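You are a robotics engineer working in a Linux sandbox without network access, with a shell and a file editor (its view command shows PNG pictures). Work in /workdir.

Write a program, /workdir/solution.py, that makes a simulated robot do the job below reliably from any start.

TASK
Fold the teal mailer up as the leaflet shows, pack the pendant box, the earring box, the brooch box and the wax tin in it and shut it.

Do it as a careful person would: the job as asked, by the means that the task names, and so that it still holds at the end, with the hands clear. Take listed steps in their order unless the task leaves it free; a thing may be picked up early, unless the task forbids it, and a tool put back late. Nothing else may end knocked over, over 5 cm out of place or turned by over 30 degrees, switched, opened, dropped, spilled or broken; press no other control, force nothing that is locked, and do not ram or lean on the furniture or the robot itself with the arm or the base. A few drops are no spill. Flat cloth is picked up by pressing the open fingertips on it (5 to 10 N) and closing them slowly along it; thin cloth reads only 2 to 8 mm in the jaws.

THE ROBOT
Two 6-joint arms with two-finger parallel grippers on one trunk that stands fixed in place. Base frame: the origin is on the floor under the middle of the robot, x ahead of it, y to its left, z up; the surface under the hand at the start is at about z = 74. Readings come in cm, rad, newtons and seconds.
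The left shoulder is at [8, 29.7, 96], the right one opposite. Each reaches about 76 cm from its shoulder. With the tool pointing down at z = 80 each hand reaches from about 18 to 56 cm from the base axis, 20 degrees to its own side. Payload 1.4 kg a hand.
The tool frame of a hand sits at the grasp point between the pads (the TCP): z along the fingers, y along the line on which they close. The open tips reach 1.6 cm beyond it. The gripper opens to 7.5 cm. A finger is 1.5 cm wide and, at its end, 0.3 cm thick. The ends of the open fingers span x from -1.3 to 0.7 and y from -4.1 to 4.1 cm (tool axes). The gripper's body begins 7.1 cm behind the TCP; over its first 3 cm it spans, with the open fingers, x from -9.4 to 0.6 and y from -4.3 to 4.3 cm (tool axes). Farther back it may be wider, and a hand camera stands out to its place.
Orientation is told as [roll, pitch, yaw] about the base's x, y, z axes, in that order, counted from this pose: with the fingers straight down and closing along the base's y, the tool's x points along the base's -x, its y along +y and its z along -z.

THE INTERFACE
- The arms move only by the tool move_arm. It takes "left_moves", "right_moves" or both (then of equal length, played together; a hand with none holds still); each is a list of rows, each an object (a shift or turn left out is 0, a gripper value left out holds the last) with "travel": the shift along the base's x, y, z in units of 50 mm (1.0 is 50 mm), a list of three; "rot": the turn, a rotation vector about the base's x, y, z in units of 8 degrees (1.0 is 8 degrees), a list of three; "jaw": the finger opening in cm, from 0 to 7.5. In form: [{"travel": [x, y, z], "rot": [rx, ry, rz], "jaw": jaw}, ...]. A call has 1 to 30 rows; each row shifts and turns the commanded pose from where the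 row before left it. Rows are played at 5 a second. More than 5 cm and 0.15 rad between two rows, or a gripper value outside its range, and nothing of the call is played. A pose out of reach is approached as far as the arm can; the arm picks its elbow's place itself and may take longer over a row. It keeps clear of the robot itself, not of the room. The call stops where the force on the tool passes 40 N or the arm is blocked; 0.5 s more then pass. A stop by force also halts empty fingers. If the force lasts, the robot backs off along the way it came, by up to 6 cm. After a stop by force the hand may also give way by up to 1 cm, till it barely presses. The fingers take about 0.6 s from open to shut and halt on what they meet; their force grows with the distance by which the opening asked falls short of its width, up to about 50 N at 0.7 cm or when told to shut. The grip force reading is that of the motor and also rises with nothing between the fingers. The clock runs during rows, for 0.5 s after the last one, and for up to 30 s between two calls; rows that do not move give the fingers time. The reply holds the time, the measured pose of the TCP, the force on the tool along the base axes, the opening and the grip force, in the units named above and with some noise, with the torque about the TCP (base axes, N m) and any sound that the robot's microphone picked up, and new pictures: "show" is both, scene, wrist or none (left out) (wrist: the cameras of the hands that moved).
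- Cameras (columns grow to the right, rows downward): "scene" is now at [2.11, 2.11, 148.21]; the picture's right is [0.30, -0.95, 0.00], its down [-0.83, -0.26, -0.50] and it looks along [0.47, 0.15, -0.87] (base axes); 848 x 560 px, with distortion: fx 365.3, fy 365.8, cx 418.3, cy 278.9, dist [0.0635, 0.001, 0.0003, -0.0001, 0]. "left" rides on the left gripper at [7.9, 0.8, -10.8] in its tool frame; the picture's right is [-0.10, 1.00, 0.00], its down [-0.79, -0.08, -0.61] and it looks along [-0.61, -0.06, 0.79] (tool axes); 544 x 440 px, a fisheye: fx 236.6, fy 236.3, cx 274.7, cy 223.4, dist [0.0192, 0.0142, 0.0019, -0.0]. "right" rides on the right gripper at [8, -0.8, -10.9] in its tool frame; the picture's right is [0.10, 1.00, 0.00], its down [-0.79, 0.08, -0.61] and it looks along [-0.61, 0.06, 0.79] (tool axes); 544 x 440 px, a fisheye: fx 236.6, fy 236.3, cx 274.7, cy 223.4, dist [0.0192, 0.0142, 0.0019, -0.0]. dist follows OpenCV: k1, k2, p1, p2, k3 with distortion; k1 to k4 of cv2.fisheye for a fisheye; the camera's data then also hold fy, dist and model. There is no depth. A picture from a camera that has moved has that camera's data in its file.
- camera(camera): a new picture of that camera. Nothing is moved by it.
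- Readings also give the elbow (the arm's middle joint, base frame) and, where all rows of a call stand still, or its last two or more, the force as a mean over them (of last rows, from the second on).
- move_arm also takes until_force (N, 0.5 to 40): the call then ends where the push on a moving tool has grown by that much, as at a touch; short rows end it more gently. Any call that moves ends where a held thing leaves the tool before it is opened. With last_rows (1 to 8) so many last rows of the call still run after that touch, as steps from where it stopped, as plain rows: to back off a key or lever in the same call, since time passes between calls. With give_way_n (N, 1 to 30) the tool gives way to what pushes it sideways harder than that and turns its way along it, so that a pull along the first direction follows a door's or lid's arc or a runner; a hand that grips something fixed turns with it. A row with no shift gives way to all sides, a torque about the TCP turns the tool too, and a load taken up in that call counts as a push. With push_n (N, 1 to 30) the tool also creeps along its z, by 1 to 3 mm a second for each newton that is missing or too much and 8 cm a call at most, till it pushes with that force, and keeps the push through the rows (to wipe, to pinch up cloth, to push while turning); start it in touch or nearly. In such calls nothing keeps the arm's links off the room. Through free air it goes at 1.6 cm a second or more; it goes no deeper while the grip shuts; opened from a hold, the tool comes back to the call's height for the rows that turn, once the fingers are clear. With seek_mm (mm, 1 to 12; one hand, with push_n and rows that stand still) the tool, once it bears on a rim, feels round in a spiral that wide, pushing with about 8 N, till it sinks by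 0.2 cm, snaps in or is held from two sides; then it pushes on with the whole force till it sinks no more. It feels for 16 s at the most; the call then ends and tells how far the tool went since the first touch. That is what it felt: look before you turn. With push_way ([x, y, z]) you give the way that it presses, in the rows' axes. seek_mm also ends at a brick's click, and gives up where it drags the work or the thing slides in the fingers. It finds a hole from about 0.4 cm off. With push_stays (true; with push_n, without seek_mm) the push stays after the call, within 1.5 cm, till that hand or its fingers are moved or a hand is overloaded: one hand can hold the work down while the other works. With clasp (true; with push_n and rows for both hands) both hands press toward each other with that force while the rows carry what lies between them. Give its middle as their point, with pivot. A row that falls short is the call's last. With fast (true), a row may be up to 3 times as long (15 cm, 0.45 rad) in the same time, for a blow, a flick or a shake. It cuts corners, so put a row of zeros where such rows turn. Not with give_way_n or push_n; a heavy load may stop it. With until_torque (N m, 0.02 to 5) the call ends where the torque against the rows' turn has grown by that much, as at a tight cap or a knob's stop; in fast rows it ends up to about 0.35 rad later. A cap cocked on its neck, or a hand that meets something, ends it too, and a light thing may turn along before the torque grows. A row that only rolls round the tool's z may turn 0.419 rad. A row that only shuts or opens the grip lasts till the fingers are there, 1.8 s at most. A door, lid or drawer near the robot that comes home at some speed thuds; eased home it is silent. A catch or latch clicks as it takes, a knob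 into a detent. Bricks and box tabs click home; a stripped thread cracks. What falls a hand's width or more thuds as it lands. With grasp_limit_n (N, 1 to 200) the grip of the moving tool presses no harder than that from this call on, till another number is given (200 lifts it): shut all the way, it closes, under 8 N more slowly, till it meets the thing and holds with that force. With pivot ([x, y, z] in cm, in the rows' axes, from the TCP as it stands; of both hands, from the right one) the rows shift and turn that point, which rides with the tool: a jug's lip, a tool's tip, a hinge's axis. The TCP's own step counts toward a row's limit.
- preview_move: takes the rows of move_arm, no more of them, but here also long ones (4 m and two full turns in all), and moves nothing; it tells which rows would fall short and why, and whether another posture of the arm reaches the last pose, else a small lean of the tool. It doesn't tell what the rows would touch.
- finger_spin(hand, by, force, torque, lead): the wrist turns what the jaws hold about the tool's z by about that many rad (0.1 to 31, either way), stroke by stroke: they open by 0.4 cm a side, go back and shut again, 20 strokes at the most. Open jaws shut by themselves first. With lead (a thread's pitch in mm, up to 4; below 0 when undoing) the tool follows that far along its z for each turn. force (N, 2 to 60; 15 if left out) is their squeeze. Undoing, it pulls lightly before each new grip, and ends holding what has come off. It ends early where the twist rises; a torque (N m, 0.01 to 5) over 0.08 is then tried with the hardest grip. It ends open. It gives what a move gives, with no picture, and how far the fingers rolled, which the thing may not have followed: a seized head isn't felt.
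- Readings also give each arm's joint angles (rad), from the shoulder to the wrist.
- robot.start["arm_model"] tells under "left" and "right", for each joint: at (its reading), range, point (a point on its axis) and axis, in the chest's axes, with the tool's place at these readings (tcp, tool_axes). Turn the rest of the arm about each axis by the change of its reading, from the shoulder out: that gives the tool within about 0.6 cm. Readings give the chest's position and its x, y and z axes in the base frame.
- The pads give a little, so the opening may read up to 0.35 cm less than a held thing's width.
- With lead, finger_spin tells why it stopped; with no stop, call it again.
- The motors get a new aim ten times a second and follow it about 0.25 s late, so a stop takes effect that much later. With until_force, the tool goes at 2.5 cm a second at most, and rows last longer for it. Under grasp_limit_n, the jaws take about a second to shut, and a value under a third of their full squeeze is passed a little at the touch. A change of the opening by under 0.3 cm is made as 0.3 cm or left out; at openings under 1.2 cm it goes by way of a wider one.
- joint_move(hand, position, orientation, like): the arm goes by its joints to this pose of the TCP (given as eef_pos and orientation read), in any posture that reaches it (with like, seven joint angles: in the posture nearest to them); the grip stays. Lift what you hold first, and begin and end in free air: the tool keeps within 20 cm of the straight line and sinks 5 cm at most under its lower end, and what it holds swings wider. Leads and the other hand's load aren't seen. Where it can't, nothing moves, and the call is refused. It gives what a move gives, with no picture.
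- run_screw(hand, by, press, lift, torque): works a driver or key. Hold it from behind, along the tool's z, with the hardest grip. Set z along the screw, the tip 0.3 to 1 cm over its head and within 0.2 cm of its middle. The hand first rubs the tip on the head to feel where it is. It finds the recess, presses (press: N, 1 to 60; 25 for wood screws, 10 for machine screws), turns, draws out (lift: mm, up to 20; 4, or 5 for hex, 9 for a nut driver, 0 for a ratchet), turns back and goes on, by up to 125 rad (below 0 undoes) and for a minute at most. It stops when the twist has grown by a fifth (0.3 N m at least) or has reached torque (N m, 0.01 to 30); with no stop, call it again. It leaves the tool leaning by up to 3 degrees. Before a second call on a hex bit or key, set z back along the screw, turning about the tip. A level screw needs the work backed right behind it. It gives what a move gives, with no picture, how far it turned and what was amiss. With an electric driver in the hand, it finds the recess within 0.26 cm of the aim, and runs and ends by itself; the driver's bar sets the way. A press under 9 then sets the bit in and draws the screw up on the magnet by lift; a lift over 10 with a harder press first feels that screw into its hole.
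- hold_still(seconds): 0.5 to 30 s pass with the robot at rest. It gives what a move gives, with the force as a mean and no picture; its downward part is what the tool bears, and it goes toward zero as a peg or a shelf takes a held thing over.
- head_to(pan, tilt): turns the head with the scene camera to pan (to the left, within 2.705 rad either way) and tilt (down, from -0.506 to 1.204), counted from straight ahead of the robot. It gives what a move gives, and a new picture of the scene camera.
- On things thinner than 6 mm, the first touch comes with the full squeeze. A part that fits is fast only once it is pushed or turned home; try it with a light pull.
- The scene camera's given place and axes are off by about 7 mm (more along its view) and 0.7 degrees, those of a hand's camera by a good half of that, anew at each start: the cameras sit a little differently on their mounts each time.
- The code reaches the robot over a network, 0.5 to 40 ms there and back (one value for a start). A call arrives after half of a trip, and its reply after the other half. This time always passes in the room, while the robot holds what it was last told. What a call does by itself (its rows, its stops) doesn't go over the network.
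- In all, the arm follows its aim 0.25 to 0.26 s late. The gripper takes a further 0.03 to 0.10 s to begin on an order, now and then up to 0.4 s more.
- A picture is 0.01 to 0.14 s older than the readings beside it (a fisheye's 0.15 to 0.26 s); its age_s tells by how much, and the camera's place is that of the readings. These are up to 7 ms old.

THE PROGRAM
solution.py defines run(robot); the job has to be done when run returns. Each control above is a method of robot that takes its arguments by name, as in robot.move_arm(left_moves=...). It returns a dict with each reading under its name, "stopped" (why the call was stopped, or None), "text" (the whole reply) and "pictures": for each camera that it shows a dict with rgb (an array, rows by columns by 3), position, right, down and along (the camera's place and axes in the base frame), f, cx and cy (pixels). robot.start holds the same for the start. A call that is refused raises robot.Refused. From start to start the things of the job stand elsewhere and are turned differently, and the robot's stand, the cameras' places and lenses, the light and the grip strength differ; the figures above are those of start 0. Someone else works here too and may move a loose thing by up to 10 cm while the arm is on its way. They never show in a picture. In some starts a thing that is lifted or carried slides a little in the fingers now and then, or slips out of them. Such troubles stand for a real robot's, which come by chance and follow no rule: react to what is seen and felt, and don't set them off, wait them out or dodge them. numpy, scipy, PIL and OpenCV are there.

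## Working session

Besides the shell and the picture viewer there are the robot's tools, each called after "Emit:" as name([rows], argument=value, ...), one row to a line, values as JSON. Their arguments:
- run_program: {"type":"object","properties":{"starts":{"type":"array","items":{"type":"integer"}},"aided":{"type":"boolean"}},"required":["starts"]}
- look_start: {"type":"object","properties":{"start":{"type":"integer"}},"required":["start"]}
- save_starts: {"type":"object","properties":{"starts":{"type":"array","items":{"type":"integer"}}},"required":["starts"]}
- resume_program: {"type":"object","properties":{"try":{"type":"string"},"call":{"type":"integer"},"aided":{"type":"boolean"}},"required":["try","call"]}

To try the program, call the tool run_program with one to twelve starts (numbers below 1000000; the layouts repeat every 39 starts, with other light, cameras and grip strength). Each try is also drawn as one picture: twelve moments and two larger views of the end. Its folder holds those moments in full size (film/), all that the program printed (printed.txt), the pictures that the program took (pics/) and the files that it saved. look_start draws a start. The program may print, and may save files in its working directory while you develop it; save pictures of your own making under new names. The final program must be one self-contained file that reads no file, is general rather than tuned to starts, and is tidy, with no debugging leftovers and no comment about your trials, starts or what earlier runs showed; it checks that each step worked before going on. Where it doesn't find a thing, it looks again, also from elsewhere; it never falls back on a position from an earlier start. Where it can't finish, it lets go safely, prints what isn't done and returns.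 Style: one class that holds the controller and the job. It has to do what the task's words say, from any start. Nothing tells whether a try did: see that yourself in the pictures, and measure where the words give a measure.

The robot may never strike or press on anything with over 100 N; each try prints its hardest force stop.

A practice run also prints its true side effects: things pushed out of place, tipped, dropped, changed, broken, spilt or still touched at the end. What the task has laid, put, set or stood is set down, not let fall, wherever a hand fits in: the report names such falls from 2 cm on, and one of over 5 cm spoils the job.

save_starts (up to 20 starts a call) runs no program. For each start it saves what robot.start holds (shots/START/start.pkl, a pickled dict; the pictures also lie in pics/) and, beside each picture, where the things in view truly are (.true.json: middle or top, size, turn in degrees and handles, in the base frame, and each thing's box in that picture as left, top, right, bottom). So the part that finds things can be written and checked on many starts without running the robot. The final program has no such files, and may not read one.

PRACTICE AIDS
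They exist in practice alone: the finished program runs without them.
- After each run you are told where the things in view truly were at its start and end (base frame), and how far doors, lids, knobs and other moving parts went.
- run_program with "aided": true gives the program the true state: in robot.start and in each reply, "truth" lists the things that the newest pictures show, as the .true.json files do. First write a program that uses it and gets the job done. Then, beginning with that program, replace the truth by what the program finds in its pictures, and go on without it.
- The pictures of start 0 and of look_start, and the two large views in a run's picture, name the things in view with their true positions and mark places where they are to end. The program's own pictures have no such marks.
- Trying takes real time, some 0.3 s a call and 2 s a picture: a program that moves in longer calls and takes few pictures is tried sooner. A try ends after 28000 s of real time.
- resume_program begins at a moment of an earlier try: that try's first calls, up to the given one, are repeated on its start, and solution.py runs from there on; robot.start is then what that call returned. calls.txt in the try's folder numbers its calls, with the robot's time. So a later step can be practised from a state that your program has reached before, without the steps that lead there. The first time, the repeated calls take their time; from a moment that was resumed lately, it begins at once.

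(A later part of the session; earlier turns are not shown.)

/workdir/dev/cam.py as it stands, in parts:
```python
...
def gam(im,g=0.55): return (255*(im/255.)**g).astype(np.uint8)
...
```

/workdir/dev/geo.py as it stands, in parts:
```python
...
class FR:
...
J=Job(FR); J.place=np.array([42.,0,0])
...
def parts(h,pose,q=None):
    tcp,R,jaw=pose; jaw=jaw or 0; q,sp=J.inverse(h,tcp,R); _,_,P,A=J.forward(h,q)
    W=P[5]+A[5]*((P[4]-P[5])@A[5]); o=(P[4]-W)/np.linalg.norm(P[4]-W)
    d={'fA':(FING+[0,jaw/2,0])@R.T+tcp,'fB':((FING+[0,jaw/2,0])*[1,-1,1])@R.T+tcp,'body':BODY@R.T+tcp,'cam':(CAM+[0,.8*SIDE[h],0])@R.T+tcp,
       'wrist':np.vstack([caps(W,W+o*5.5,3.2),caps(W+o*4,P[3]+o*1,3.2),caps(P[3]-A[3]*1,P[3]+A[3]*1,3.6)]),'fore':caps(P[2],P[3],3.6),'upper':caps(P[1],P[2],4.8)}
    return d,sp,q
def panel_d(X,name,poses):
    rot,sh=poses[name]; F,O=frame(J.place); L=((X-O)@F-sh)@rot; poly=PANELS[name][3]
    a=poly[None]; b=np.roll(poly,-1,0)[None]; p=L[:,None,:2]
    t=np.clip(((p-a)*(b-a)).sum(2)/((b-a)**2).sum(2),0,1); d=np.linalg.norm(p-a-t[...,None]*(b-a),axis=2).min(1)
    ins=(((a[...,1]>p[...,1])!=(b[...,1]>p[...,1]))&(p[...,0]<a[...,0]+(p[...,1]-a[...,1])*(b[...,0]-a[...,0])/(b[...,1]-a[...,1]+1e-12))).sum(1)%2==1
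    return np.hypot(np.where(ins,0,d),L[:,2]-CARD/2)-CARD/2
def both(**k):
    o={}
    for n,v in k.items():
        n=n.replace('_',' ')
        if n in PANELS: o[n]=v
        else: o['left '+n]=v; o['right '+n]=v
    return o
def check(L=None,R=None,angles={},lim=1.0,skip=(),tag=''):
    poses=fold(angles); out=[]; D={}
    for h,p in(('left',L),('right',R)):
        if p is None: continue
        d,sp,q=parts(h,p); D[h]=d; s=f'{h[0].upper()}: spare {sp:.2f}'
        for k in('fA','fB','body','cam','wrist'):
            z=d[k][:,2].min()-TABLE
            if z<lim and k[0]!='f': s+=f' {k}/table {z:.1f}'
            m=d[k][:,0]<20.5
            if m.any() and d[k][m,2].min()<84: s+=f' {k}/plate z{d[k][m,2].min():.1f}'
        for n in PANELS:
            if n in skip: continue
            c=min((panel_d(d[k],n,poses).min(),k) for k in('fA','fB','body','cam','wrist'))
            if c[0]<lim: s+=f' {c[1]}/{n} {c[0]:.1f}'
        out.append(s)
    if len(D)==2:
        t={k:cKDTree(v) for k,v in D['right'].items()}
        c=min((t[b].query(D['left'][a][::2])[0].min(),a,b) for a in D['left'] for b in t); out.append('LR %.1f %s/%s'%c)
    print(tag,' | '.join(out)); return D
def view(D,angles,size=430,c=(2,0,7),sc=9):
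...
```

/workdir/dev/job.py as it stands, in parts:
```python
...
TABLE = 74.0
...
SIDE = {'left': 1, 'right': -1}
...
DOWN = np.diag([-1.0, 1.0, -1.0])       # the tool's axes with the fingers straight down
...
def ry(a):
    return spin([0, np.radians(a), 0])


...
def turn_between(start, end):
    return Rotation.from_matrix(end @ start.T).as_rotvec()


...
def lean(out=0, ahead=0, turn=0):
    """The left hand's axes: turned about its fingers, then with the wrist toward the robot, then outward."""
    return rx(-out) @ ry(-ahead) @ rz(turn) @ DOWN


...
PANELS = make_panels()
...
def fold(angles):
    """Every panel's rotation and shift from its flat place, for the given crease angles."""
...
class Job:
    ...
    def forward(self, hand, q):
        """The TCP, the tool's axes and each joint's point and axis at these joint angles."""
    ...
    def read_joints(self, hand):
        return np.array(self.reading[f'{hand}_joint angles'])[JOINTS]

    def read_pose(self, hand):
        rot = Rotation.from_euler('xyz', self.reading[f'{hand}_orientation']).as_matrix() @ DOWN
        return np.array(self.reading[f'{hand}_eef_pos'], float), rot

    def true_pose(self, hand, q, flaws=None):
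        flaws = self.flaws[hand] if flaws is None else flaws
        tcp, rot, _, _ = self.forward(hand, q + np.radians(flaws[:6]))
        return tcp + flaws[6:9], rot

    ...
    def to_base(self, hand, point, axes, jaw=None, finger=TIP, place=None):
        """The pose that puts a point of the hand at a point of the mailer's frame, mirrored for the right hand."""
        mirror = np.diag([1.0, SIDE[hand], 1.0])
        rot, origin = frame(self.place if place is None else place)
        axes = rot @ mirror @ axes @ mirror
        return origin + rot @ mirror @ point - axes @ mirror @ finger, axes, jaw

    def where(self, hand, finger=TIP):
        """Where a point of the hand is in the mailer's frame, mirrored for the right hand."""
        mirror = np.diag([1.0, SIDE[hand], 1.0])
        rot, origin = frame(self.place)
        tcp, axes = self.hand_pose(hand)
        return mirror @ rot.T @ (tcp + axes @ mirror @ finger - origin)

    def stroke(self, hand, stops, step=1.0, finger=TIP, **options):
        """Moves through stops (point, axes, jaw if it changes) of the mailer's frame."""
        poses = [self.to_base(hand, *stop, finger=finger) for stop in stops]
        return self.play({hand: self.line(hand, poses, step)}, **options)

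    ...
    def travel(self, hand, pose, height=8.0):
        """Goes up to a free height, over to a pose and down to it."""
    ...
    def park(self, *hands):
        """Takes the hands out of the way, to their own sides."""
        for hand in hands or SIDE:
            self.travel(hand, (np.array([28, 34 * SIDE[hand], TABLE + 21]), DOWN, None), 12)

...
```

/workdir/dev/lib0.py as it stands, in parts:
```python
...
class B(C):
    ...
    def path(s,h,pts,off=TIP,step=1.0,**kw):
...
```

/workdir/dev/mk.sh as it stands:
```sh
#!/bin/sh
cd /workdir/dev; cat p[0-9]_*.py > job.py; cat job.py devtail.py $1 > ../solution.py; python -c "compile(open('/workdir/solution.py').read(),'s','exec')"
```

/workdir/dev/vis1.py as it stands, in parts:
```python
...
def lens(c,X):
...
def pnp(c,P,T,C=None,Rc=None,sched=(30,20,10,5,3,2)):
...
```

Emit:
run_program(starts=[33], aided=true)

```text
start 33: the program ran to its end; ended at 166 s after 118 calls; force stops 3, the hardest at 45 N; side effects: mailer back is still touched; picture: runs/021_start33/film.png
truly, at the start (base frame, cm): teal mailer middle [42.1, 2.7, 74.1], turned -84.0 degrees; pendant box middle [45.8, 27.1, 74.9], turned -30.0 degrees; teal mailer inside top [42.5, 2.7, 74.3], turned -84.0 degrees; earring box middle [59.0, -16.9, 74.9], turned -66.0 degrees; brooch box middle [55.1, -24.2, 74.9], turned 57.0 degrees; wax tin middle [47.3, 19.7, 74.8], turned -55.0 degrees; teal mailer right front ear middle [35.5, -8.7, 74.1], turned to -0.0 degrees (shut 90.0, open 0.0); teal mailer right outer wall middle [43.2, -8.8, 74.1], turned to -0.0 degrees (shut 90.0, open 0.0); teal mailer front wall middle [34.4, 1.9, 74.1], turned to 0.0 degrees (shut 90.0, open 0.0); teal mailer right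 wall top middle [43.5, -11.7, 74.1], turned to -0.0 degrees (shut 90.0, open 0.0); teal mailer right inner wall middle [43.8, -14.6, 74.1], turned to -0.0 degrees (shut 90.0, open 0.0); teal mailer right back ear middle [50.8, -7.2, 74.1], turned to 0.0 degrees (shut 90.0, open 0.0); teal mailer left front ear middle [33.5, 12.6, 74.1], turned to -0.0 degrees (shut 90.0, open 0.0); teal mailer back wall middle [49.9, 3.4, 74.1], turned to -0.0 degrees (shut 90.0, open 0.0); teal mailer left outer wall middle [41.0, 14.1, 74.1], turned to -0.0 degrees (shut 90.0, open 0.0); teal mailer right lid wing middle [58.5, -5.4, 74.1], turned to 0.0 degrees (shut 90.0, open 0.0)
truly, at the end (base frame, cm): teal mailer middle [48.9, 1.1, 74.2], turned -86.0 degrees; pendant box middle [45.8, 27.1, 74.9], turned -30.0 degrees; teal mailer inside top [49.3, 1.2, 74.3], turned -86.0 degrees; earring box middle [59.0, -16.9, 74.9], turned -66.0 degrees; brooch box middle [55.1, -24.2, 74.9], turned 57.0 degrees; wax tin middle [54.2, 19.9, 74.8], turned -55.0 degrees; teal mailer back wall middle [56.7, 1.7, 74.1], turned to 0.0 degrees (shut 90.0, open 0.0); teal mailer left front ear middle [40.5, 11.3, 74.2], turned to 0.2 degrees (shut 90.0, open 0.0); teal mailer front wall middle [41.2, 0.6, 74.2], turned to 0.2 degrees (shut 90.0, open 0.0); teal mailer right back ear middle [57.4, -9.0, 74.2], turned to 0.2 degrees (shut 90.0, open 0.0); teal mailer right outer wall middle [49.8, -10.3, 74.2], turned to 0.1 degrees (shut 90.0, open 0.0); teal mailer left outer wall middle [48.1, 12.6, 74.2], turned to 0.0 degrees (shut 90.0, open 0.0); teal mailer lid middle [64.4, 2.3, 74.2], turned to 0.0 degrees (shut 90.0, open 0.0); teal mailer right wall top middle [50.0, -13.3,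 74.2], turned to -0.0 degrees (shut 90.0, open 0.0); teal mailer left wall top middle [47.9, 15.6, 74.2], turned to 0.0 degrees (shut 90.0, open 0.0); teal mailer right lid wing middle [65.1, -7.3, 74.2], turned to 0.1 degrees (shut 90.0, open 0.0)
truly, parts that move: teal mailer right front ear turns from 90 (shut) to 0 (open) degrees: -0 at the start, -0 to -0 on the way, 0 at the end; teal mailer right outer wall turns from 90 (shut) to 0 (open) degrees: -0 at the start, -0 to 0.4 on the way, 0.1 at the end; teal mailer front wall turns from 90 (shut) to 0 (open) degrees: 0 at the start, -0.2 to 0.2 on the way, 0.2 at the end; teal mailer right wall top turns from 90 (shut) to 0 (open) degrees: -0 at the start, -0 to -0 on the way, -0 at the end; teal mailer right inner wall turns from 90 (shut) to 0 (open) degrees: -0 at the start, -0 to -0 on the way, -0 at the end; teal mailer right back ear turns from 90 (shut) to 0 (open) degrees: 0 at the start, 0 to 0.2 on the way, 0.2 at the end; teal mailer left front ear turns from 90 (shut) to 0 (open) degrees: -0 at the start, -0 to 0.2 on the way, 0.2 at the end; teal mailer back wall turns from 90 (shut) to 0 (open) degrees: -0 at the start, -0 to 0.3 on the way, 0 at the end
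p 7.49  P [45.   3.2  1. ]
   rest front=0.2
  [89] stopped in row 6 (left hand): the force on the tool passed its limit at 40 N (the readings are from after the stop) (hand on the other arm); the commanded pose is now the measured one stopped in row 6 (left hand): the force on the tool passed its limit at 40 N (the readings are from after the stop) (hand on the other arm); the comma
   flat front=0.2
T8 o20 p1.2 r2 z-0.00 [94] at [-11.86   4.93   0.12] F [-9. -1.  4.] gap 7.47  P [47.2  2.3  2.6]
   dn [-11.89   4.97   0.04]
   up [96] at [-11.62   5.88   1.29] F [-5. -3. -6.] gap 7.45  P [47.2  2.4  2.6]
   rest front=0.2
  [98] stopped in row 6 (left hand): the force on the tool passed its limit at 40 N (the readings are from after the stop) (hand on the other arm); the commanded pose is now the measured one stopped in row 6 (left hand): the force on the tool passed its limit at 40 N (the readings are from after the stop) (hand on the other arm); the comma
   flat front=0.2
T25 o0 p1.2 r2 z0.00 [103] at [-11.4    5.4   -0.02] F [-12.  -2.  19.] gap 7.5  P [47.7  1.9  3.3]
   dn [-11.44   5.41  -0.06]
   up [105] at [-9.96  5.46  1.33] F [-2.  0. -2.] gap 7.48  P [47.8  1.9  3.5]
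   rest front=0.2
   flat front=0.2
  [111]  left hand out of reach, approached as far as the arm can: row 2 (row 2: the arm would meet the other arm; short by 0.3 cm and 0.07 rad)
  [112]  left hand out of reach, approached as far as the arm can: row 1 (row 1: the arm would meet the other arm; short by 0.3 cm and 0.07 rad)
T8 o0 p0.7 r2 z2.50 [112] at [-10.35   5.65   2.48] F [-9.  2. 15.] gap 7.47  P [48.9  1.1  4.1]
  [113]  left hand out of reach, approached as far as the arm can: row 1 (row 1: the arm would meet the other arm; short by 0.5 cm and 0.07 rad)
   dn [-10.35   5.65   2.48]
  [114]  left hand out of reach, approached as far as the arm can: row 1 (row 1: the arm would meet the other arm; short by 1.0 cm and 0.105 rad)
   up [114] at [-10.35   5.64   2.48] F [-9.  2. 13.] gap 7.47  P [48.9  1.1  4.1]
  [115]  left hand out of reach, approached as far as the arm can: row 1 (row 1: the arm would meet the other arm; short by 0.7 cm and 0.07 rad)
   rest front=0.2
  [116]  left hand out of reach, approached as far as the arm can: row 1 (row 1: the arm would meet the other arm; short by 0.7 cm and 0.105 rad)
  [118]  left hand out of reach, approached as far as the arm can: row 1 (row 1: the arm would meet the other arm; short by 1.1 cm and 0.105 rad)
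   flat front=0.2
```

```bash
cd /workdir/dev; head -22 ../runs/021_start33/printed.txt | cut -c1-120
cat > dry.py <<'EOF'
# offline dry run: python dry.py eN.py [x y yaw]
import sys,pickle,numpy as np
sys.path.insert(0,'/workdir/dev')
import geo; from geo import *
import job
class Dev(Job):
    def __init__(s,robot=None,state=None):
        Job.__init__(s,FR); s.n=0; s.jaw={h:0 for h in SIDE}; s.place=np.array([float(a) for a in sys.argv[2:5]] or [42.6,2.5,5.4])
        if state:
            d=pickle.load(open('/workdir/runs/'+state+'.pkl','rb')); d.pop('n'); keep=dict(d); s.__dict__.update(keep)
            for h in SIDE: s.jaw[h]=s.reading[h+'_finger_gap']
        s.reading=dict(s.reading); s.robot=s; s.T={}; s.last=None; s.start=FR.start
    def head_to(s,**k): return s.reading
    def play(s,paths,**o):
        geo.J.place=s.place; geo.J.flaws=s.flaws; geo.J.arm=s.arm; worst={}; n=max(len(p) for p in paths.values()); s.n+=1; poses=fold(s.angles); cache={}
        for k in range(n):
            for h,p in paths.items():
                q,jaw=p[min(k,len(p)-1)]; s.joints[h]=q; s.jaw[h]=s.jaw[h] if jaw is None else jaw
                t,R=s.forward(h,q)[:2]
                if np.linalg.norm(t-s.aim[h][0])>4.9 or np.linalg.norm(turn_between(s.aim[h][1],R))>.149: worst['ROW '+h]=(-1,k)
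                s.aim[h]=(t,R)
            if k%max(1,n//7) and k!=n-1: continue
            D={}
            for h in SIDE:
                if h in paths or h not in cache: cache[h]=parts(h,(*s.true_pose(h,s.joints[h]),s.jaw[h]))[0]
                D[h]=cache[h]
            def note(key,v,lim):
                if v<lim and v<worst.get(key,(9,))[0]: worst[key]=(v,k)
            t={b:cKDTree(v) for b,v in D['right'].items()}
            c=min((t[b].query(D['left'][a][::3],distance_upper_bound=4)[0].min(),a,b) for a in D['left'] for b in t); note(f'LR {c[1]}/{c[2]}',c[0],2.6)
            for h in paths:
                q=s.joints[h]; r=s.arm[h]['range']; note(h[0]+' spare*10',10*min((q-r[:,0]).min(),(r[:,1]-q).min()),.6)
                for p in('fA','fB','body','cam','wrist'):
                    X=D[h][p]
                    if p[0]!='f': note(f'{h[0]} {p}/table',X[:,2].min()-TABLE,1.2)
                    m=X[:,0]<20.5
                    if m.any(): note(f'{h[0]} {p}/plate',X[m,2].min()-80,2)
                    for nm in PANELS:
                        if any(abs(s.angles.get(x,0))>5 for x in(nm,PANELS[nm][0],'back' if nm in('tuck','left wing','right wing') else nm)) or p[0]!='f':
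                            note(f'{h[0]} {p if p[0]!="f" else "fing"}/{nm}',panel_d(X[::2],nm,poses).min(),.4 if p[0]=='f' else 1)
        for h in SIDE:
            t,R=s.forward(h,s.joints[h])[:2]; s.reading[h+'_eef_pos']=t; s.reading[h+'_orientation']=Rotation.from_matrix(R@DOWN).as_euler('xyz'); s.reading[h+'_joint angles']=np.insert(s.joints[h],2,0); s.reading[h+'_finger_gap']=s.jaw[h]
        s.D=D
        if worst:
            import traceback; fr=[f for f in traceback.extract_stack() if f.name not in('play','stroke','travel','<module>','park')][-1]
            print(f'  !{fr.name}:{fr.lineno}',' '.join(f'{a} {v[0]:.1f}@{v[1]}/{n};' for a,v in worst.items()))
        return True
    def wait(s,t): pass
    def snap(s,*a): pass
    shot=snap
    def calibrate(s): return True
    def fit_flat(s,p,place,*a): return place,None
    def look(s,*a,**k): pass
    def save(s,n): pass
    def say(s,*a,**k): pass
    def A(s,*a): return ''
    def draw(s,f='/tmp/m.png'): cv2.imwrite(f,view(s.D,s.angles)[...,::-1])
g=dict(vars(job)); g.update(Dev=Dev,print=lambda *a,**k:None,DRY=True,pickle=pickle)
exec(compile(open(sys.argv[1]).read(),sys.argv[1],'exec'),g); g['run'](None); print('dry ok')
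EOF
cat > e4.py <<'EOF'
def run(robot):
    j=Dev(robot,'021_start33/cal'); L,R='left','right'
    H=lean(50,0,0); j.travel(R,j.to_base(R,[3.5,0,1.2],H,0),4); j.stroke(R,[([3.5,0,-.9],H)],.4); j.say('hold',R); j.snap(); j.save('hold')
    f=np.array([0.2,-2,1.6]); first=True
    for tilt,out,push,rows in((10,0,1.2,1),(10,0,1.2,8),(10,0,2.2,2),(17,0,1.2,2),(10,20,1.2,2),(25,0,1.2,2),(10,0,.7,2)):
        Rr=ry(-tilt)@lean(out,0,-90); j.place=j.fit_flat(j.snap(),j.place)[0]
        if first: j.travel(L,j.to_base(L,[-11.5,5,2],Rr,4,f),4); first=False
        j.stroke(L,[([-11.5,5,2],Rr,4),([-11.5,5,-.3],Rr)],.8,f); z=j.where(L,f)[2]
        j.stroke(L,[([-11.5,5,z+.5],Rr),([-11.3,5,z+.1],Rr),([-10.5+push,5,z+.1],Rr)],.5,f); j.say(f'T{tilt} o{out} p{push} r{rows} z{z:.2f}',L,f)
        j.stroke(L,[([-10.5+push,5,z-.2],Rr)],.5,f); print('   dn',j.where(L,f))
        j.stroke(L,[([-10.1+push,5,z+2],Rr)],2.25/rows,f); j.say('   up',L,f)
        j.stroke(L,[([-12,5,z+2.2],Rr)],1,f); print('   rest',j.A('front'))
        j.stroke(L,[([-12,5,3.5],Rr),([-9.7,5,3.5],Rr),([-9.7,5,.2],Rr)],1.5,f); j.wait(3); j.stroke(L,[([-9.7,5,2],Rr)],1.5,f); print('   flat',j.A('front'))
EOF
./mk.sh e4.py; time python dry.py e4.py; grep -n "saved" ../runs/021_start33/printed.txt
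```

```text
== saved cal call 50 t 66.8
hold [52] at [ 3.63 -0.59  0.5 ] F [0. 1. 7.] gap 0.0  P [42.2  2.8  5.6]
== saved hold call 54 t 73.4
  [57] stopped in row 4 (left hand): the force on the tool passed its limit at 45 N (the readings are from after the sto
T8 o0 p1.2 r1 z3.27 [58] at [-9.84  4.96  3.19] F [-1. -0. -0.] gap 7.5  P [42.5  2.9  5.9]
   dn [-9.85  4.99  2.89]
   up [60] at [-9.41  4.96  4.99] F [-0.  0. -2.] gap 7.5  P [42.5  2.9  5.9]
   rest front=-0.0
   flat front=-0.1
T8 o0 p1.2 r8 z-0.09 [67] at [-11.04   5.19   0.01] F [-4.  2.  3.] gap 7.5  P [42.5  2.9  5.9]
   dn [-11.04   5.2   -0.06]
   up [69] at [-9.67  4.77  1.48] F [-0.  0. -1.] gap 7.5  P [42.8  2.9  5.5]
   rest front=-0.1
   flat front=-0.1
T8 o0 p2.2 r2 z-0.04 [76] at [-9.75  5.14  0.01] F [-3.  1.  2.] gap 7.5  P [43.6  2.9  5. ]
   dn [-9.76  5.18 -0.07]
  [78]  left hand out of reach, approached as far as the arm can: row 2 (row 2: the arm would meet the other arm; short 
   up [78] at [-8.99  4.96  0.68] F [ 1. -1. -1.] gap 7.5  P [44.   2.9  4.5]
   rest front=-0.1
   flat front=-0.1
T15 o0 p1.2 r2 z0.04 [85] at [-9.46  5.06  0.22] F [-1.  2. -0.] gap 7.5  P [44.9  3.2  1.4]
   dn [-9.38  5.02  0.06]
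dry ok
1:== saved cal call 50 t 66.8
3:== saved hold call 54 t 73.4
real	0m7.061s
user	0m7.015s
sys	0m0.097s
```

```bash
cd /workdir/dev; cat > e5.py <<'EOF'
def run(robot):
    j=Dev(robot,'021_start33/cal'); log=[]
    def rec(h,tag): log.append((tag,h,j.joints[h].copy(),j.read_joints(h),j.reading[h+'_force'],j.reading[h+'_wrist_torque'],j.where(h),j.read_pose(h),j.aim[h]))
    for h in SIDE:
        for R,pt in((lean(),[-13,12,0]),(lean(45),[-13,8,0]),(lean(30,0,-90),[-13,16,0])):
            pt=np.array(pt,float); j.travel(h,j.to_base(h,pt+[0,0,1.2],R,0),4); rec(h,'free')
            for d in([0,0,.8],[0,0,.6],[0,0,.4],[0,0,.3],[0,0,.2],[0,0,.1],[0,0,0],[0,0,-.2],[0,0,-.5],[0,.6,-.8],[.7,.6,-.8],[0,0,-.5],[0,0,-.2],[0,0,0],[0,0,.1],[0,0,.2],[0,0,.3],[0,0,.5],[0,0,1],[.1,0,1],[.2,0,1],[.4,0,1],[0,0,1],[0,.2,1],[0,.4,1],[0,0,1]):
                j.stroke(h,[(pt+d,R)],.5); rec(h,d)
        j.park(h)
    pickle.dump(log,open('log.pkl','wb'))
EOF
./mk.sh e5.py; python dry.py e5.py; rm -f log.pkl
```

```text
  !run:6 l cam/plate 1.6@10/11;
  !run:8 l cam/plate 1.2@0/1;
  !run:8 l cam/plate 1.0@0/1;
  !run:8 l cam/plate 0.8@0/1;
  !run:8 l cam/plate 0.7@0/1;
  !run:8 l cam/plate 0.6@0/1;
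  !run:8 l cam/plate 0.5@0/1;
  !run:8 l cam/plate 0.4@0/1;
  !run:8 l cam/plate 0.2@0/1;
  !run:8 l cam/plate -0.1@0/1;
  !run:8 l cam/plate -0.4@1/2;
  !run:8 l cam/plate -0.4@1/2;
  !run:8 l cam/plate -0.3@0/2;
  !run:8 l cam/plate 0.2@0/1;
  !run:8 l cam/plate 0.4@0/1;
  !run:8 l cam/plate 0.5@0/1;
  !run:8 l cam/plate 0.6@0/1;
  !run:8 l cam/plate 0.7@0/1;
  !run:8 l cam/plate 0.9@0/1;
  !run:8 l cam/plate 1.4@0/1;
  !run:8 l cam/plate 1.4@0/1;
  !run:8 l cam/plate 1.4@0/1;
  !run:8 l cam/plate 1.4@0/1;
  !run:8 l cam/plate 1.4@0/1;
  !run:8 l cam/plate 1.4@0/1;
  !run:8 l cam/plate 1.4@0/1;
  !run:8 l cam/plate 1.4@0/1;
dry ok
```

```bash
cd /workdir/dev; cat > /tmp/p.py <<'EOF'
import pickle,sys
sys.path.insert(0,'/workdir/dev')
from vis1 import *
d,s=pickle.load(open('/workdir/runs/017_start33/cal.pkl','rb')); bp,o=pickle.load(open('/tmp/pnp.pkl','rb'))[33]
idx=[0]+[i for i,x in enumerate(d) if x[0]=='left'][9:12]; ims=[]
for i in idx:
    c=d[i][1]; C,Rc=o[i][:2]; im=gam(c['rgb'],.6).copy()
    for z,col in((84,(255,0,0)),(87,(0,255,0)),(90,(0,0,255))):
        x=2+(148-z)*0.232
        P=np.c_[np.full(40,x),np.linspace(-40,40,40),np.full(40,z)]; X=(P-C)@Rc; uv=lens(c,X)[X[:,2]>0]
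        cv2.polylines(im,[uv.astype(np.int32)],False,col,1)
    ims.append(im[120:560,150:694] if i==0 else im)
save('/tmp/m.png',np.vstack([np.hstack(ims[:2]),np.hstack(ims[2:])]))
EOF
python /tmp/p.py
```

```text
(no output)
```

View /tmp/m.png

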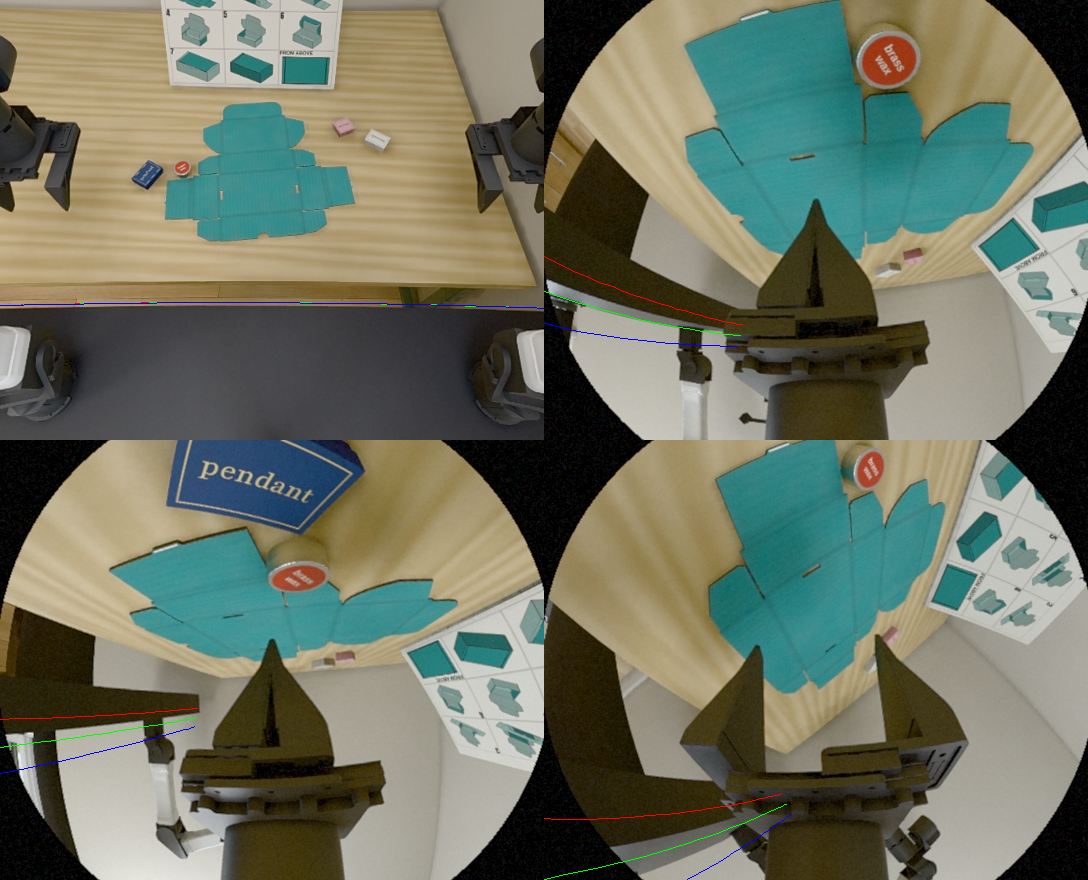

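```bash
cd /workdir/dev; python - <<'EOF'
s=open('dry.py').read()
s=s.replace("""                    m=X[:,0]<20.5
                    if m.any(): note(f'{h[0]} {p}/plate',X[m,2].min()-80,2)
""","""                    note(f'{h[0]} {p}/plate',plate(X),2.5)
""")
open('dry.py','w').write(s)
s=open('geo.py').read()
s=s.replace("""            m=d[k][:,0]<20.5
            if m.any() and d[k][m,2].min()<84: s+=f' {k}/plate z{d[k][m,2].min():.1f}'
""","""            if plate(d[k])<2.5: s+=f' {k}/plate {plate(d[k]):.1f}'
""").replace("def both(","def plate(X): return np.hypot(np.maximum(X[:,0]-16.5,0),np.maximum(np.abs(X[:,2]-84.2)-2.8,0)).min()\ndef both(")
open('geo.py','w').write(s)
EOF
python dry.py e5.py
```

```text
  !run:6 l cam/plate 2.0@8/11;
  !run:8 l cam/plate 2.0@0/1;
  !run:8 l cam/plate 2.1@0/1;
  !run:8 l cam/plate 2.1@0/1;
  !run:8 l cam/plate 2.1@0/1;
  !run:8 l cam/plate 2.1@0/1;
  !run:8 l cam/plate 2.1@0/1;
  !run:8 l cam/plate 2.1@0/1;
  !run:8 l cam/plate 2.1@0/1;
  !run:8 l cam/plate 2.1@0/1;
  !run:8 l cam/plate 2.0@1/2;
  !run:8 l cam/plate 2.3@0/2;
  !run:8 l cam/plate 2.1@1/2;
  !run:8 l cam/plate 2.1@0/1;
  !run:8 l cam/plate 2.1@0/1;
  !run:8 l cam/plate 2.1@0/1;
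  !run:8 l cam/plate 2.1@0/1;
  !run:8 l cam/plate 2.1@0/1;
  !run:8 l cam/plate 2.1@0/1;
  !run:8 l cam/plate 2.1@0/1;
  !run:8 l cam/plate 2.2@0/1;
  !run:8 l cam/plate 2.3@0/1;
  !run:8 l cam/plate 2.4@0/1;
  !run:8 l cam/plate 2.1@0/1;
  !run:8 l cam/plate 2.0@0/1;
  !run:8 l cam/plate 2.0@0/1;
  !run:8 l cam/plate 2.0@0/1;
  !run:6 l cam/plate 1.6@4/16;
dry ok
```

```bash
cd /workdir/dev; sed -i 's/(lean(),\[-13,12,0\]),(lean(45),\[-13,8,0\]),(lean(30,0,-90),\[-13,16,0\])/(lean(0,0,-30),[-9,18,0]),(lean(45),[-9,16,0]),(lean(30,0,-90),[-9,16,0])/' e5.py; ./mk.sh e5.py; python dry.py e5.py | uniq | head -5
```

```text
dry ok
```

Emit:
resume_program(try="021_start33", call=50, aided=true)

```text
start 33: the program ran to its end; ended at 214 s after 164 calls; force stops 0; side effects: none; picture: runs/022_start33/film.png
truly, at the start (base frame, cm): teal mailer middle [42.1, 2.7, 74.1], turned -84.0 degrees; pendant box middle [45.8, 27.1, 74.9], turned -30.0 degrees; teal mailer inside top [42.5, 2.7, 74.3], turned -84.0 degrees; earring box middle [59.0, -16.9, 74.9], turned -66.0 degrees; brooch box middle [55.1, -24.2, 74.9], turned 57.0 degrees; wax tin middle [47.3, 19.7, 74.8], turned -55.0 degrees; teal mailer right front ear middle [35.5, -8.7, 74.1], turned to -0.0 degrees (shut 90.0, open 0.0); teal mailer right outer wall middle [43.2, -8.8, 74.1], turned to -0.0 degrees (shut 90.0, open 0.0); teal mailer front wall middle [34.4, 1.9, 74.1], turned to 0.0 degrees (shut 90.0, open 0.0); teal mailer right wall top middle [43.5, -11.7, 74.1], turned to -0.0 degrees (shut 90.0, open 0.0); teal mailer right inner wall middle [43.8, -14.6, 74.1], turned to -0.0 degrees (shut 90.0, open 0.0); teal mailer right back ear middle [50.8, -7.2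, 74.1], turned to 0.0 degrees (shut 90.0, open 0.0); teal mailer left front ear middle [33.5, 12.6, 74.1], turned to -0.0 degrees (shut 90.0, open 0.0); teal mailer back wall middle [49.9, 3.4, 74.1], turned to -0.0 degrees (shut 90.0, open 0.0); teal mailer left outer wall middle [41.0, 14.1, 74.1], turned to -0.0 degrees (shut 90.0, open 0.0); teal mailer right lid wing middle [58.5, -5.4, 74.1], turned to 0.0 degrees (shut 90.0, open 0.0)
truly, at the end (base frame, cm): teal mailer middle [42.1, 2.7, 74.1], turned -84.0 degrees; pendant box middle [45.8, 27.1, 74.9], turned -30.0 degrees; teal mailer inside top [42.5, 2.7, 74.3], turned -84.0 degrees; earring box middle [59.0, -16.9, 74.9], turned -66.0 degrees; brooch box middle [55.1, -24.2, 74.9], turned 57.0 degrees; wax tin middle [47.3, 19.7, 74.8], turned -55.0 degrees; teal mailer left inner wall middle [40.4, 20.0, 74.1], turned to -0.0 degrees (shut 90.0, open 0.0); teal mailer left wall top middle [40.7, 17.1, 74.1], turned to -0.0 degrees (shut 90.0, open 0.0); teal mailer left front ear middle [33.5, 12.6, 74.1], turned to -0.0 degrees (shut 90.0, open 0.0); teal mailer left outer wall middle [41.0, 14.1, 74.1], turned to -0.0 degrees (shut 90.0, open 0.0); teal mailer right inner wall middle [43.8, -14.6, 74.1], turned to -0.0 degrees (shut 90.0, open 0.0); teal mailer right front ear middle [35.5, -8.7, 74.1], turned to -0.0 degrees (shut 90.0, open 0.0); teal mailer right wall top middle [43.5, -11.7, 74.1], turned to -0.0 degrees (shut 90.0, open 0.0); teal mailer left back ear middle [48.7, 14.1, 74.1], turned to 0.0 degrees (shut 90.0, open 0.0); teal mailer right outer wall middle [43.2, -8.8, 74.1], turned to -0.0 degrees (shut 90.0, open 0.0); teal mailer front wall middle [34.4, 1.9, 74.1],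 turned to 0.0 degrees (shut 90.0, open 0.0)
truly, parts that move: teal mailer right front ear turns from 90 (shut) to 0 (open) degrees: -0 at the start, -0 to -0 on the way, -0 at the end; teal mailer right outer wall turns from 90 (shut) to 0 (open) degrees: -0 at the start, -0 to -0 on the way, -0 at the end; teal mailer front wall turns from 90 (shut) to 0 (open) degrees: 0 at the start, 0 to 0 on the way, 0 at the end; teal mailer right wall top turns from 90 (shut) to 0 (open) degrees: -0 at the start, -0 to -0 on the way, -0 at the end; teal mailer right inner wall turns from 90 (shut) to 0 (open) degrees: -0 at the start, -0 to -0 on the way, -0 at the end; teal mailer right back ear turns from 90 (shut) to 0 (open) degrees: 0 at the start, 0 to 0 on the way, 0 at the end; teal mailer left front ear turns from 90 (shut) to 0 (open) degrees: -0 at the start, -0 to -0 on the way, -0 at the end; teal mailer back wall turns from 90 (shut) to 0 (open) degrees: -0 at the start, -0 to -0 on the way, -0 at the end
```

```bash
cd /workdir/dev; cat > /tmp/k.py <<'EOF'
import sys; sys.path.insert(0,'/workdir/dev')
from geo import *
np.set_printoptions(precision=2,suppress=True,linewidth=200)
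log=pickle.load(open('/workdir/runs/022_start33/log.pkl','rb'))
X=[];Y=[]
for i,(tag,h,qc,qr,F,T,w,rp,aim) in enumerate(log):
    t,R,P,A=J.forward(h,qr); Jm=np.vstack([np.cross(A,t-P).T/100,A.T]); tau=Jm.T@np.r_[F,T]
    dq=np.linalg.solve(Jm,np.r_[(rp[0]-aim[0])/100,turn_between(aim[1],rp[1])]); X.append(dq); Y.append(tau)
    if i<54 and (i%27<20 or i<27): print(tag,w,np.array(F),np.degrees(dq).round(2))
X=np.array(X);Y=np.array(Y)
for k in range(6): a=np.polyfit(X[:,k],Y[:,k],1); print(k,a,(Y[:,k]-np.polyval(a,X[:,k])).std().round(2),Y[:,k].std().round(2))
EOF
python /tmp/k.py
```

```text
free [-9.05 17.95  1.25] [-0.6 -0.1  1.1] [ 0.15 -0.29  0.29 -0.21  0.02  0.02]
[0, 0, 0.8] [-8.98 17.94  0.81] [-2.2  0.3  0.6] [ 0.1  -0.03 -0.   -0.07  0.03  0.08]
[0, 0, 0.6] [-8.97 17.93  0.7 ] [-1.3  0.2  0.3] [ 0.1  -0.25  0.06 -0.03  0.02  0.08]
[0, 0, 0.4] [-9.01 17.97  0.49] [0.9 0.2 0.7] [ 0.07 -0.22  0.07  0.04  0.03  0.11]
[0, 0, 0.3] [-9.01 17.96  0.41] [-1.2  0.1  1.4] [ 0.1  -0.24  0.06  0.09  0.03  0.08]
[0, 0, 0.2] [-8.98 17.95  0.26] [-0.3  0.2 -0.1] [ 0.08 -0.21  0.13 -0.14  0.02  0.06]
[0, 0, 0.1] [-9.04 17.99  0.16] [-2.   0.5  0.4] [ 0.05 -0.24  0.18 -0.05  0.03  0.15]
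[0, 0, 0] [-9.03 17.96  0.05] [-0.1  0.2  1.9] [ 0.1  -0.19  0.14 -0.05  0.03  0.08]
[0, 0, -0.2] [-9.05 18.   -0.09] [-1.3  0.1  4.8] [ 0.06 -0.29  0.14  0.11  0.03  0.04]
[0, 0, -0.5] [-9.06 18.03 -0.14] [-0.4  0.  11.2] [-0.03 -0.55 -0.17  0.91 -0.01  0.07]
[0, 0.6, -0.8] [-9.18 18.23 -0.22] [ 2.6 -3.4 22.2] [ 0.17 -0.77 -0.51  1.53 -0.92  0.43]
[0.7, 0.6, -0.8] [-9.   18.16 -0.17] [-1.2 -2.6 20.6] [ 0.19 -0.67 -0.48  2.39 -1.77  0.55]
[0, 0, -0.5] [-9.1  17.94 -0.13] [ 1.7 -0.3 13.1] [-0.08 -0.3  -0.57  1.37 -0.45 -0.04]
[0, 0, -0.2] [-9.07 17.91 -0.08] [ 2.9 -0.3  5.3] [ 0.06  0.06 -0.43  0.73 -0.23  0.15]
[0, 0, 0] [-9.06 17.87  0.  ] [ 1.2 -1.  -0.5] [ 0.06  0.08 -0.13  0.14 -0.3   0.16]
[0, 0, 0.1] [-9.02 17.9   0.02] [ 0.2 -0.1 -1.1] [-0.01  0.21 -0.11 -0.07 -0.31  0.08]
[0, 0, 0.2] [-9.04 17.89  0.16] [ 0.5 -0.4 -1. ] [ 0.06  0.01  0.08 -0.17 -0.26  0.09]
[0, 0, 0.3] [-8.99 17.89  0.19] [ 0.4  0.7 -1.7] [ 0.02  0.2  -0.02 -0.26 -0.26  0.06]
[0, 0, 0.5] [-9.02 17.91  0.46] [ 0.6  0.6 -1.9] [ 0.01  0.13 -0.08 -0.02 -0.25  0.05]
[0, 0, 1] [-9.06 17.9   0.92] [0.1 0.4 0.2] [ 0.06  0.15  0.02 -0.14 -0.25  0.09]
[0.1, 0, 1] [-9.01 17.94  0.93] [-0.1 -0.7 -1. ] [ 0.04  0.03  0.18 -0.19 -0.25  0.08]
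[0.2, 0, 1] [-8.76 17.87  0.99] [-1.5  0.2  1.5] [-0.01  0.   -0.02 -0.18 -0.26  0.2 ]
[0.4, 0, 1] [-8.6  17.8   1.02] [-1.5 -0.4 -0.1] [ 0.14 -0.04 -0.04 -0.12 -0.26  0.35]
[0, 0, 1] [-9.07 17.92  0.98] [ 1.3  0.3 -1. ] [ 0.04  0.06 -0.01  0.04 -0.25  0.02]
[0, 0.2, 1] [-9.15 18.14  0.91] [ 0.9 -1.5  0. ] [ 0.04  0.06  0.22 -0.18 -0.3   0.14]
[0, 0.4, 1] [-9.16 18.3   0.94] [ 0.5  0.  -1.8] [ 0.1   0.03  0.17 -0.1  -0.3   0.2 ]
[0, 0, 1] [-9.02 17.86  1.02] [0.4 0.8 0.5] [ 0.1  -0.11  0.07 -0.16 -0.26 -0.03]
free [-9.   16.12  1.15] [-1.4  0.4  1.3] [-0.14  0.   -0.    0.1   0.15 -0.35]
[0, 0, 0.8] [-8.94 16.12  0.77] [-0.5 -0.1  1.1] [-0.16 -0.   -0.09  0.16  0.15 -0.37]
[0, 0, 0.6] [-8.91 16.06  0.56] [0.2 0.9 0.5] [-0.03  0.   -0.09 -0.04  0.16 -0.27]
[0, 0, 0.4] [-9.01 16.07  0.34] [-0.5 -0.4  0. ] [-0.04 -0.    0.07 -0.07  0.16 -0.28]
[0, 0, 0.3] [-9.04 16.05  0.22] [-0.4  0.1  0.7] [ 0.   -0.02  0.16 -0.18  0.16 -0.23]
[0, 0, 0.2] [-9.07 16.02  0.13] [-0.1 -0.9  0.9] [ 0.06 -0.1   0.33 -0.44  0.17 -0.15]
[0, 0, 0.1] [-9.07 16.04  0.09] [-1.5  0.4  2.1] [-0.03 -0.13  0.26 -0.21  0.05 -0.19]
[0, 0, 0] [-9.07 16.05  0.09] [-1.7  1.6  2.7] [-0.1  -0.23  0.16  0.17 -0.08 -0.28]
[0, 0, -0.2] [-9.08 16.    0.07] [-1.7  2.3  7.5] [-0.29 -0.21  0.    0.6  -0.67 -0.17]
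[0, 0, -0.5] [-9.13 15.94  0.04] [ 1.4  9.  11.6] [-0.38 -0.6   0.13  0.96 -1.08  0.05]
[0, 0.6, -0.8] [-9.09 16.08 -0.04] [-1.8  2.   9.8] [-0.11 -0.21  0.    0.44 -2.54  0.76]
[0.7, 0.6, -0.8] [-9.01 16.04  0.05] [-3.3  3.   6.7] [-0.03 -0.07  0.03  2.05 -2.62  0.83]
[0, 0, -0.5] [-9.11 15.94  0.06] [ 0.6  9.1 10.5] [-0.56 -0.26 -0.19  1.32 -1.49 -0.09]
[0, 0, -0.2] [-9.09 15.94  0.09] [1.6 4.6 3.9] [-0.35  0.05 -0.19  0.79 -1.02  0.01]
[0, 0, 0] [-9.04 15.95  0.12] [ 1.8  2.1 -1.7] [-0.22  0.17 -0.1   0.25 -0.66  0.09]
[0, 0, 0.1] [-9.11 15.88  0.12] [ 0.7  1.4 -0.6] [ 0.03  0.15  0.13 -0.2  -0.48  0.11]
[0, 0, 0.2] [-9.06 15.89  0.26] [ 1.1  0.5 -0.7] [ 0.02  0.07  0.12 -0.21 -0.47  0.09]
[0, 0, 0.3] [-9.05 15.86  0.3 ] [ 0.8  0.3 -0.8] [ 0.08  0.19  0.09 -0.36 -0.47  0.17]
[0, 0, 0.5] [-9.03 15.89  0.47] [ 0.9  0.3 -1.6] [ 0.02  0.3   0.03 -0.35 -0.47  0.09]
[0, 0, 1] [-8.99 15.91  1.04] [ 0.5  0.9 -1.4] [-0.04  0.19 -0.1  -0.05 -0.48  0.01]
0 [86.61 -0.07] 0.45 0.52
1 [306.89  -0.43] 0.85 1.75
2 [160.65  -0.06] 0.74 0.9
3 [14.59 -0.02] 0.3 0.33
4 [13.26  0.02] 0.17 0.21
5 [5.46 0.01] 0.06 0.06
```

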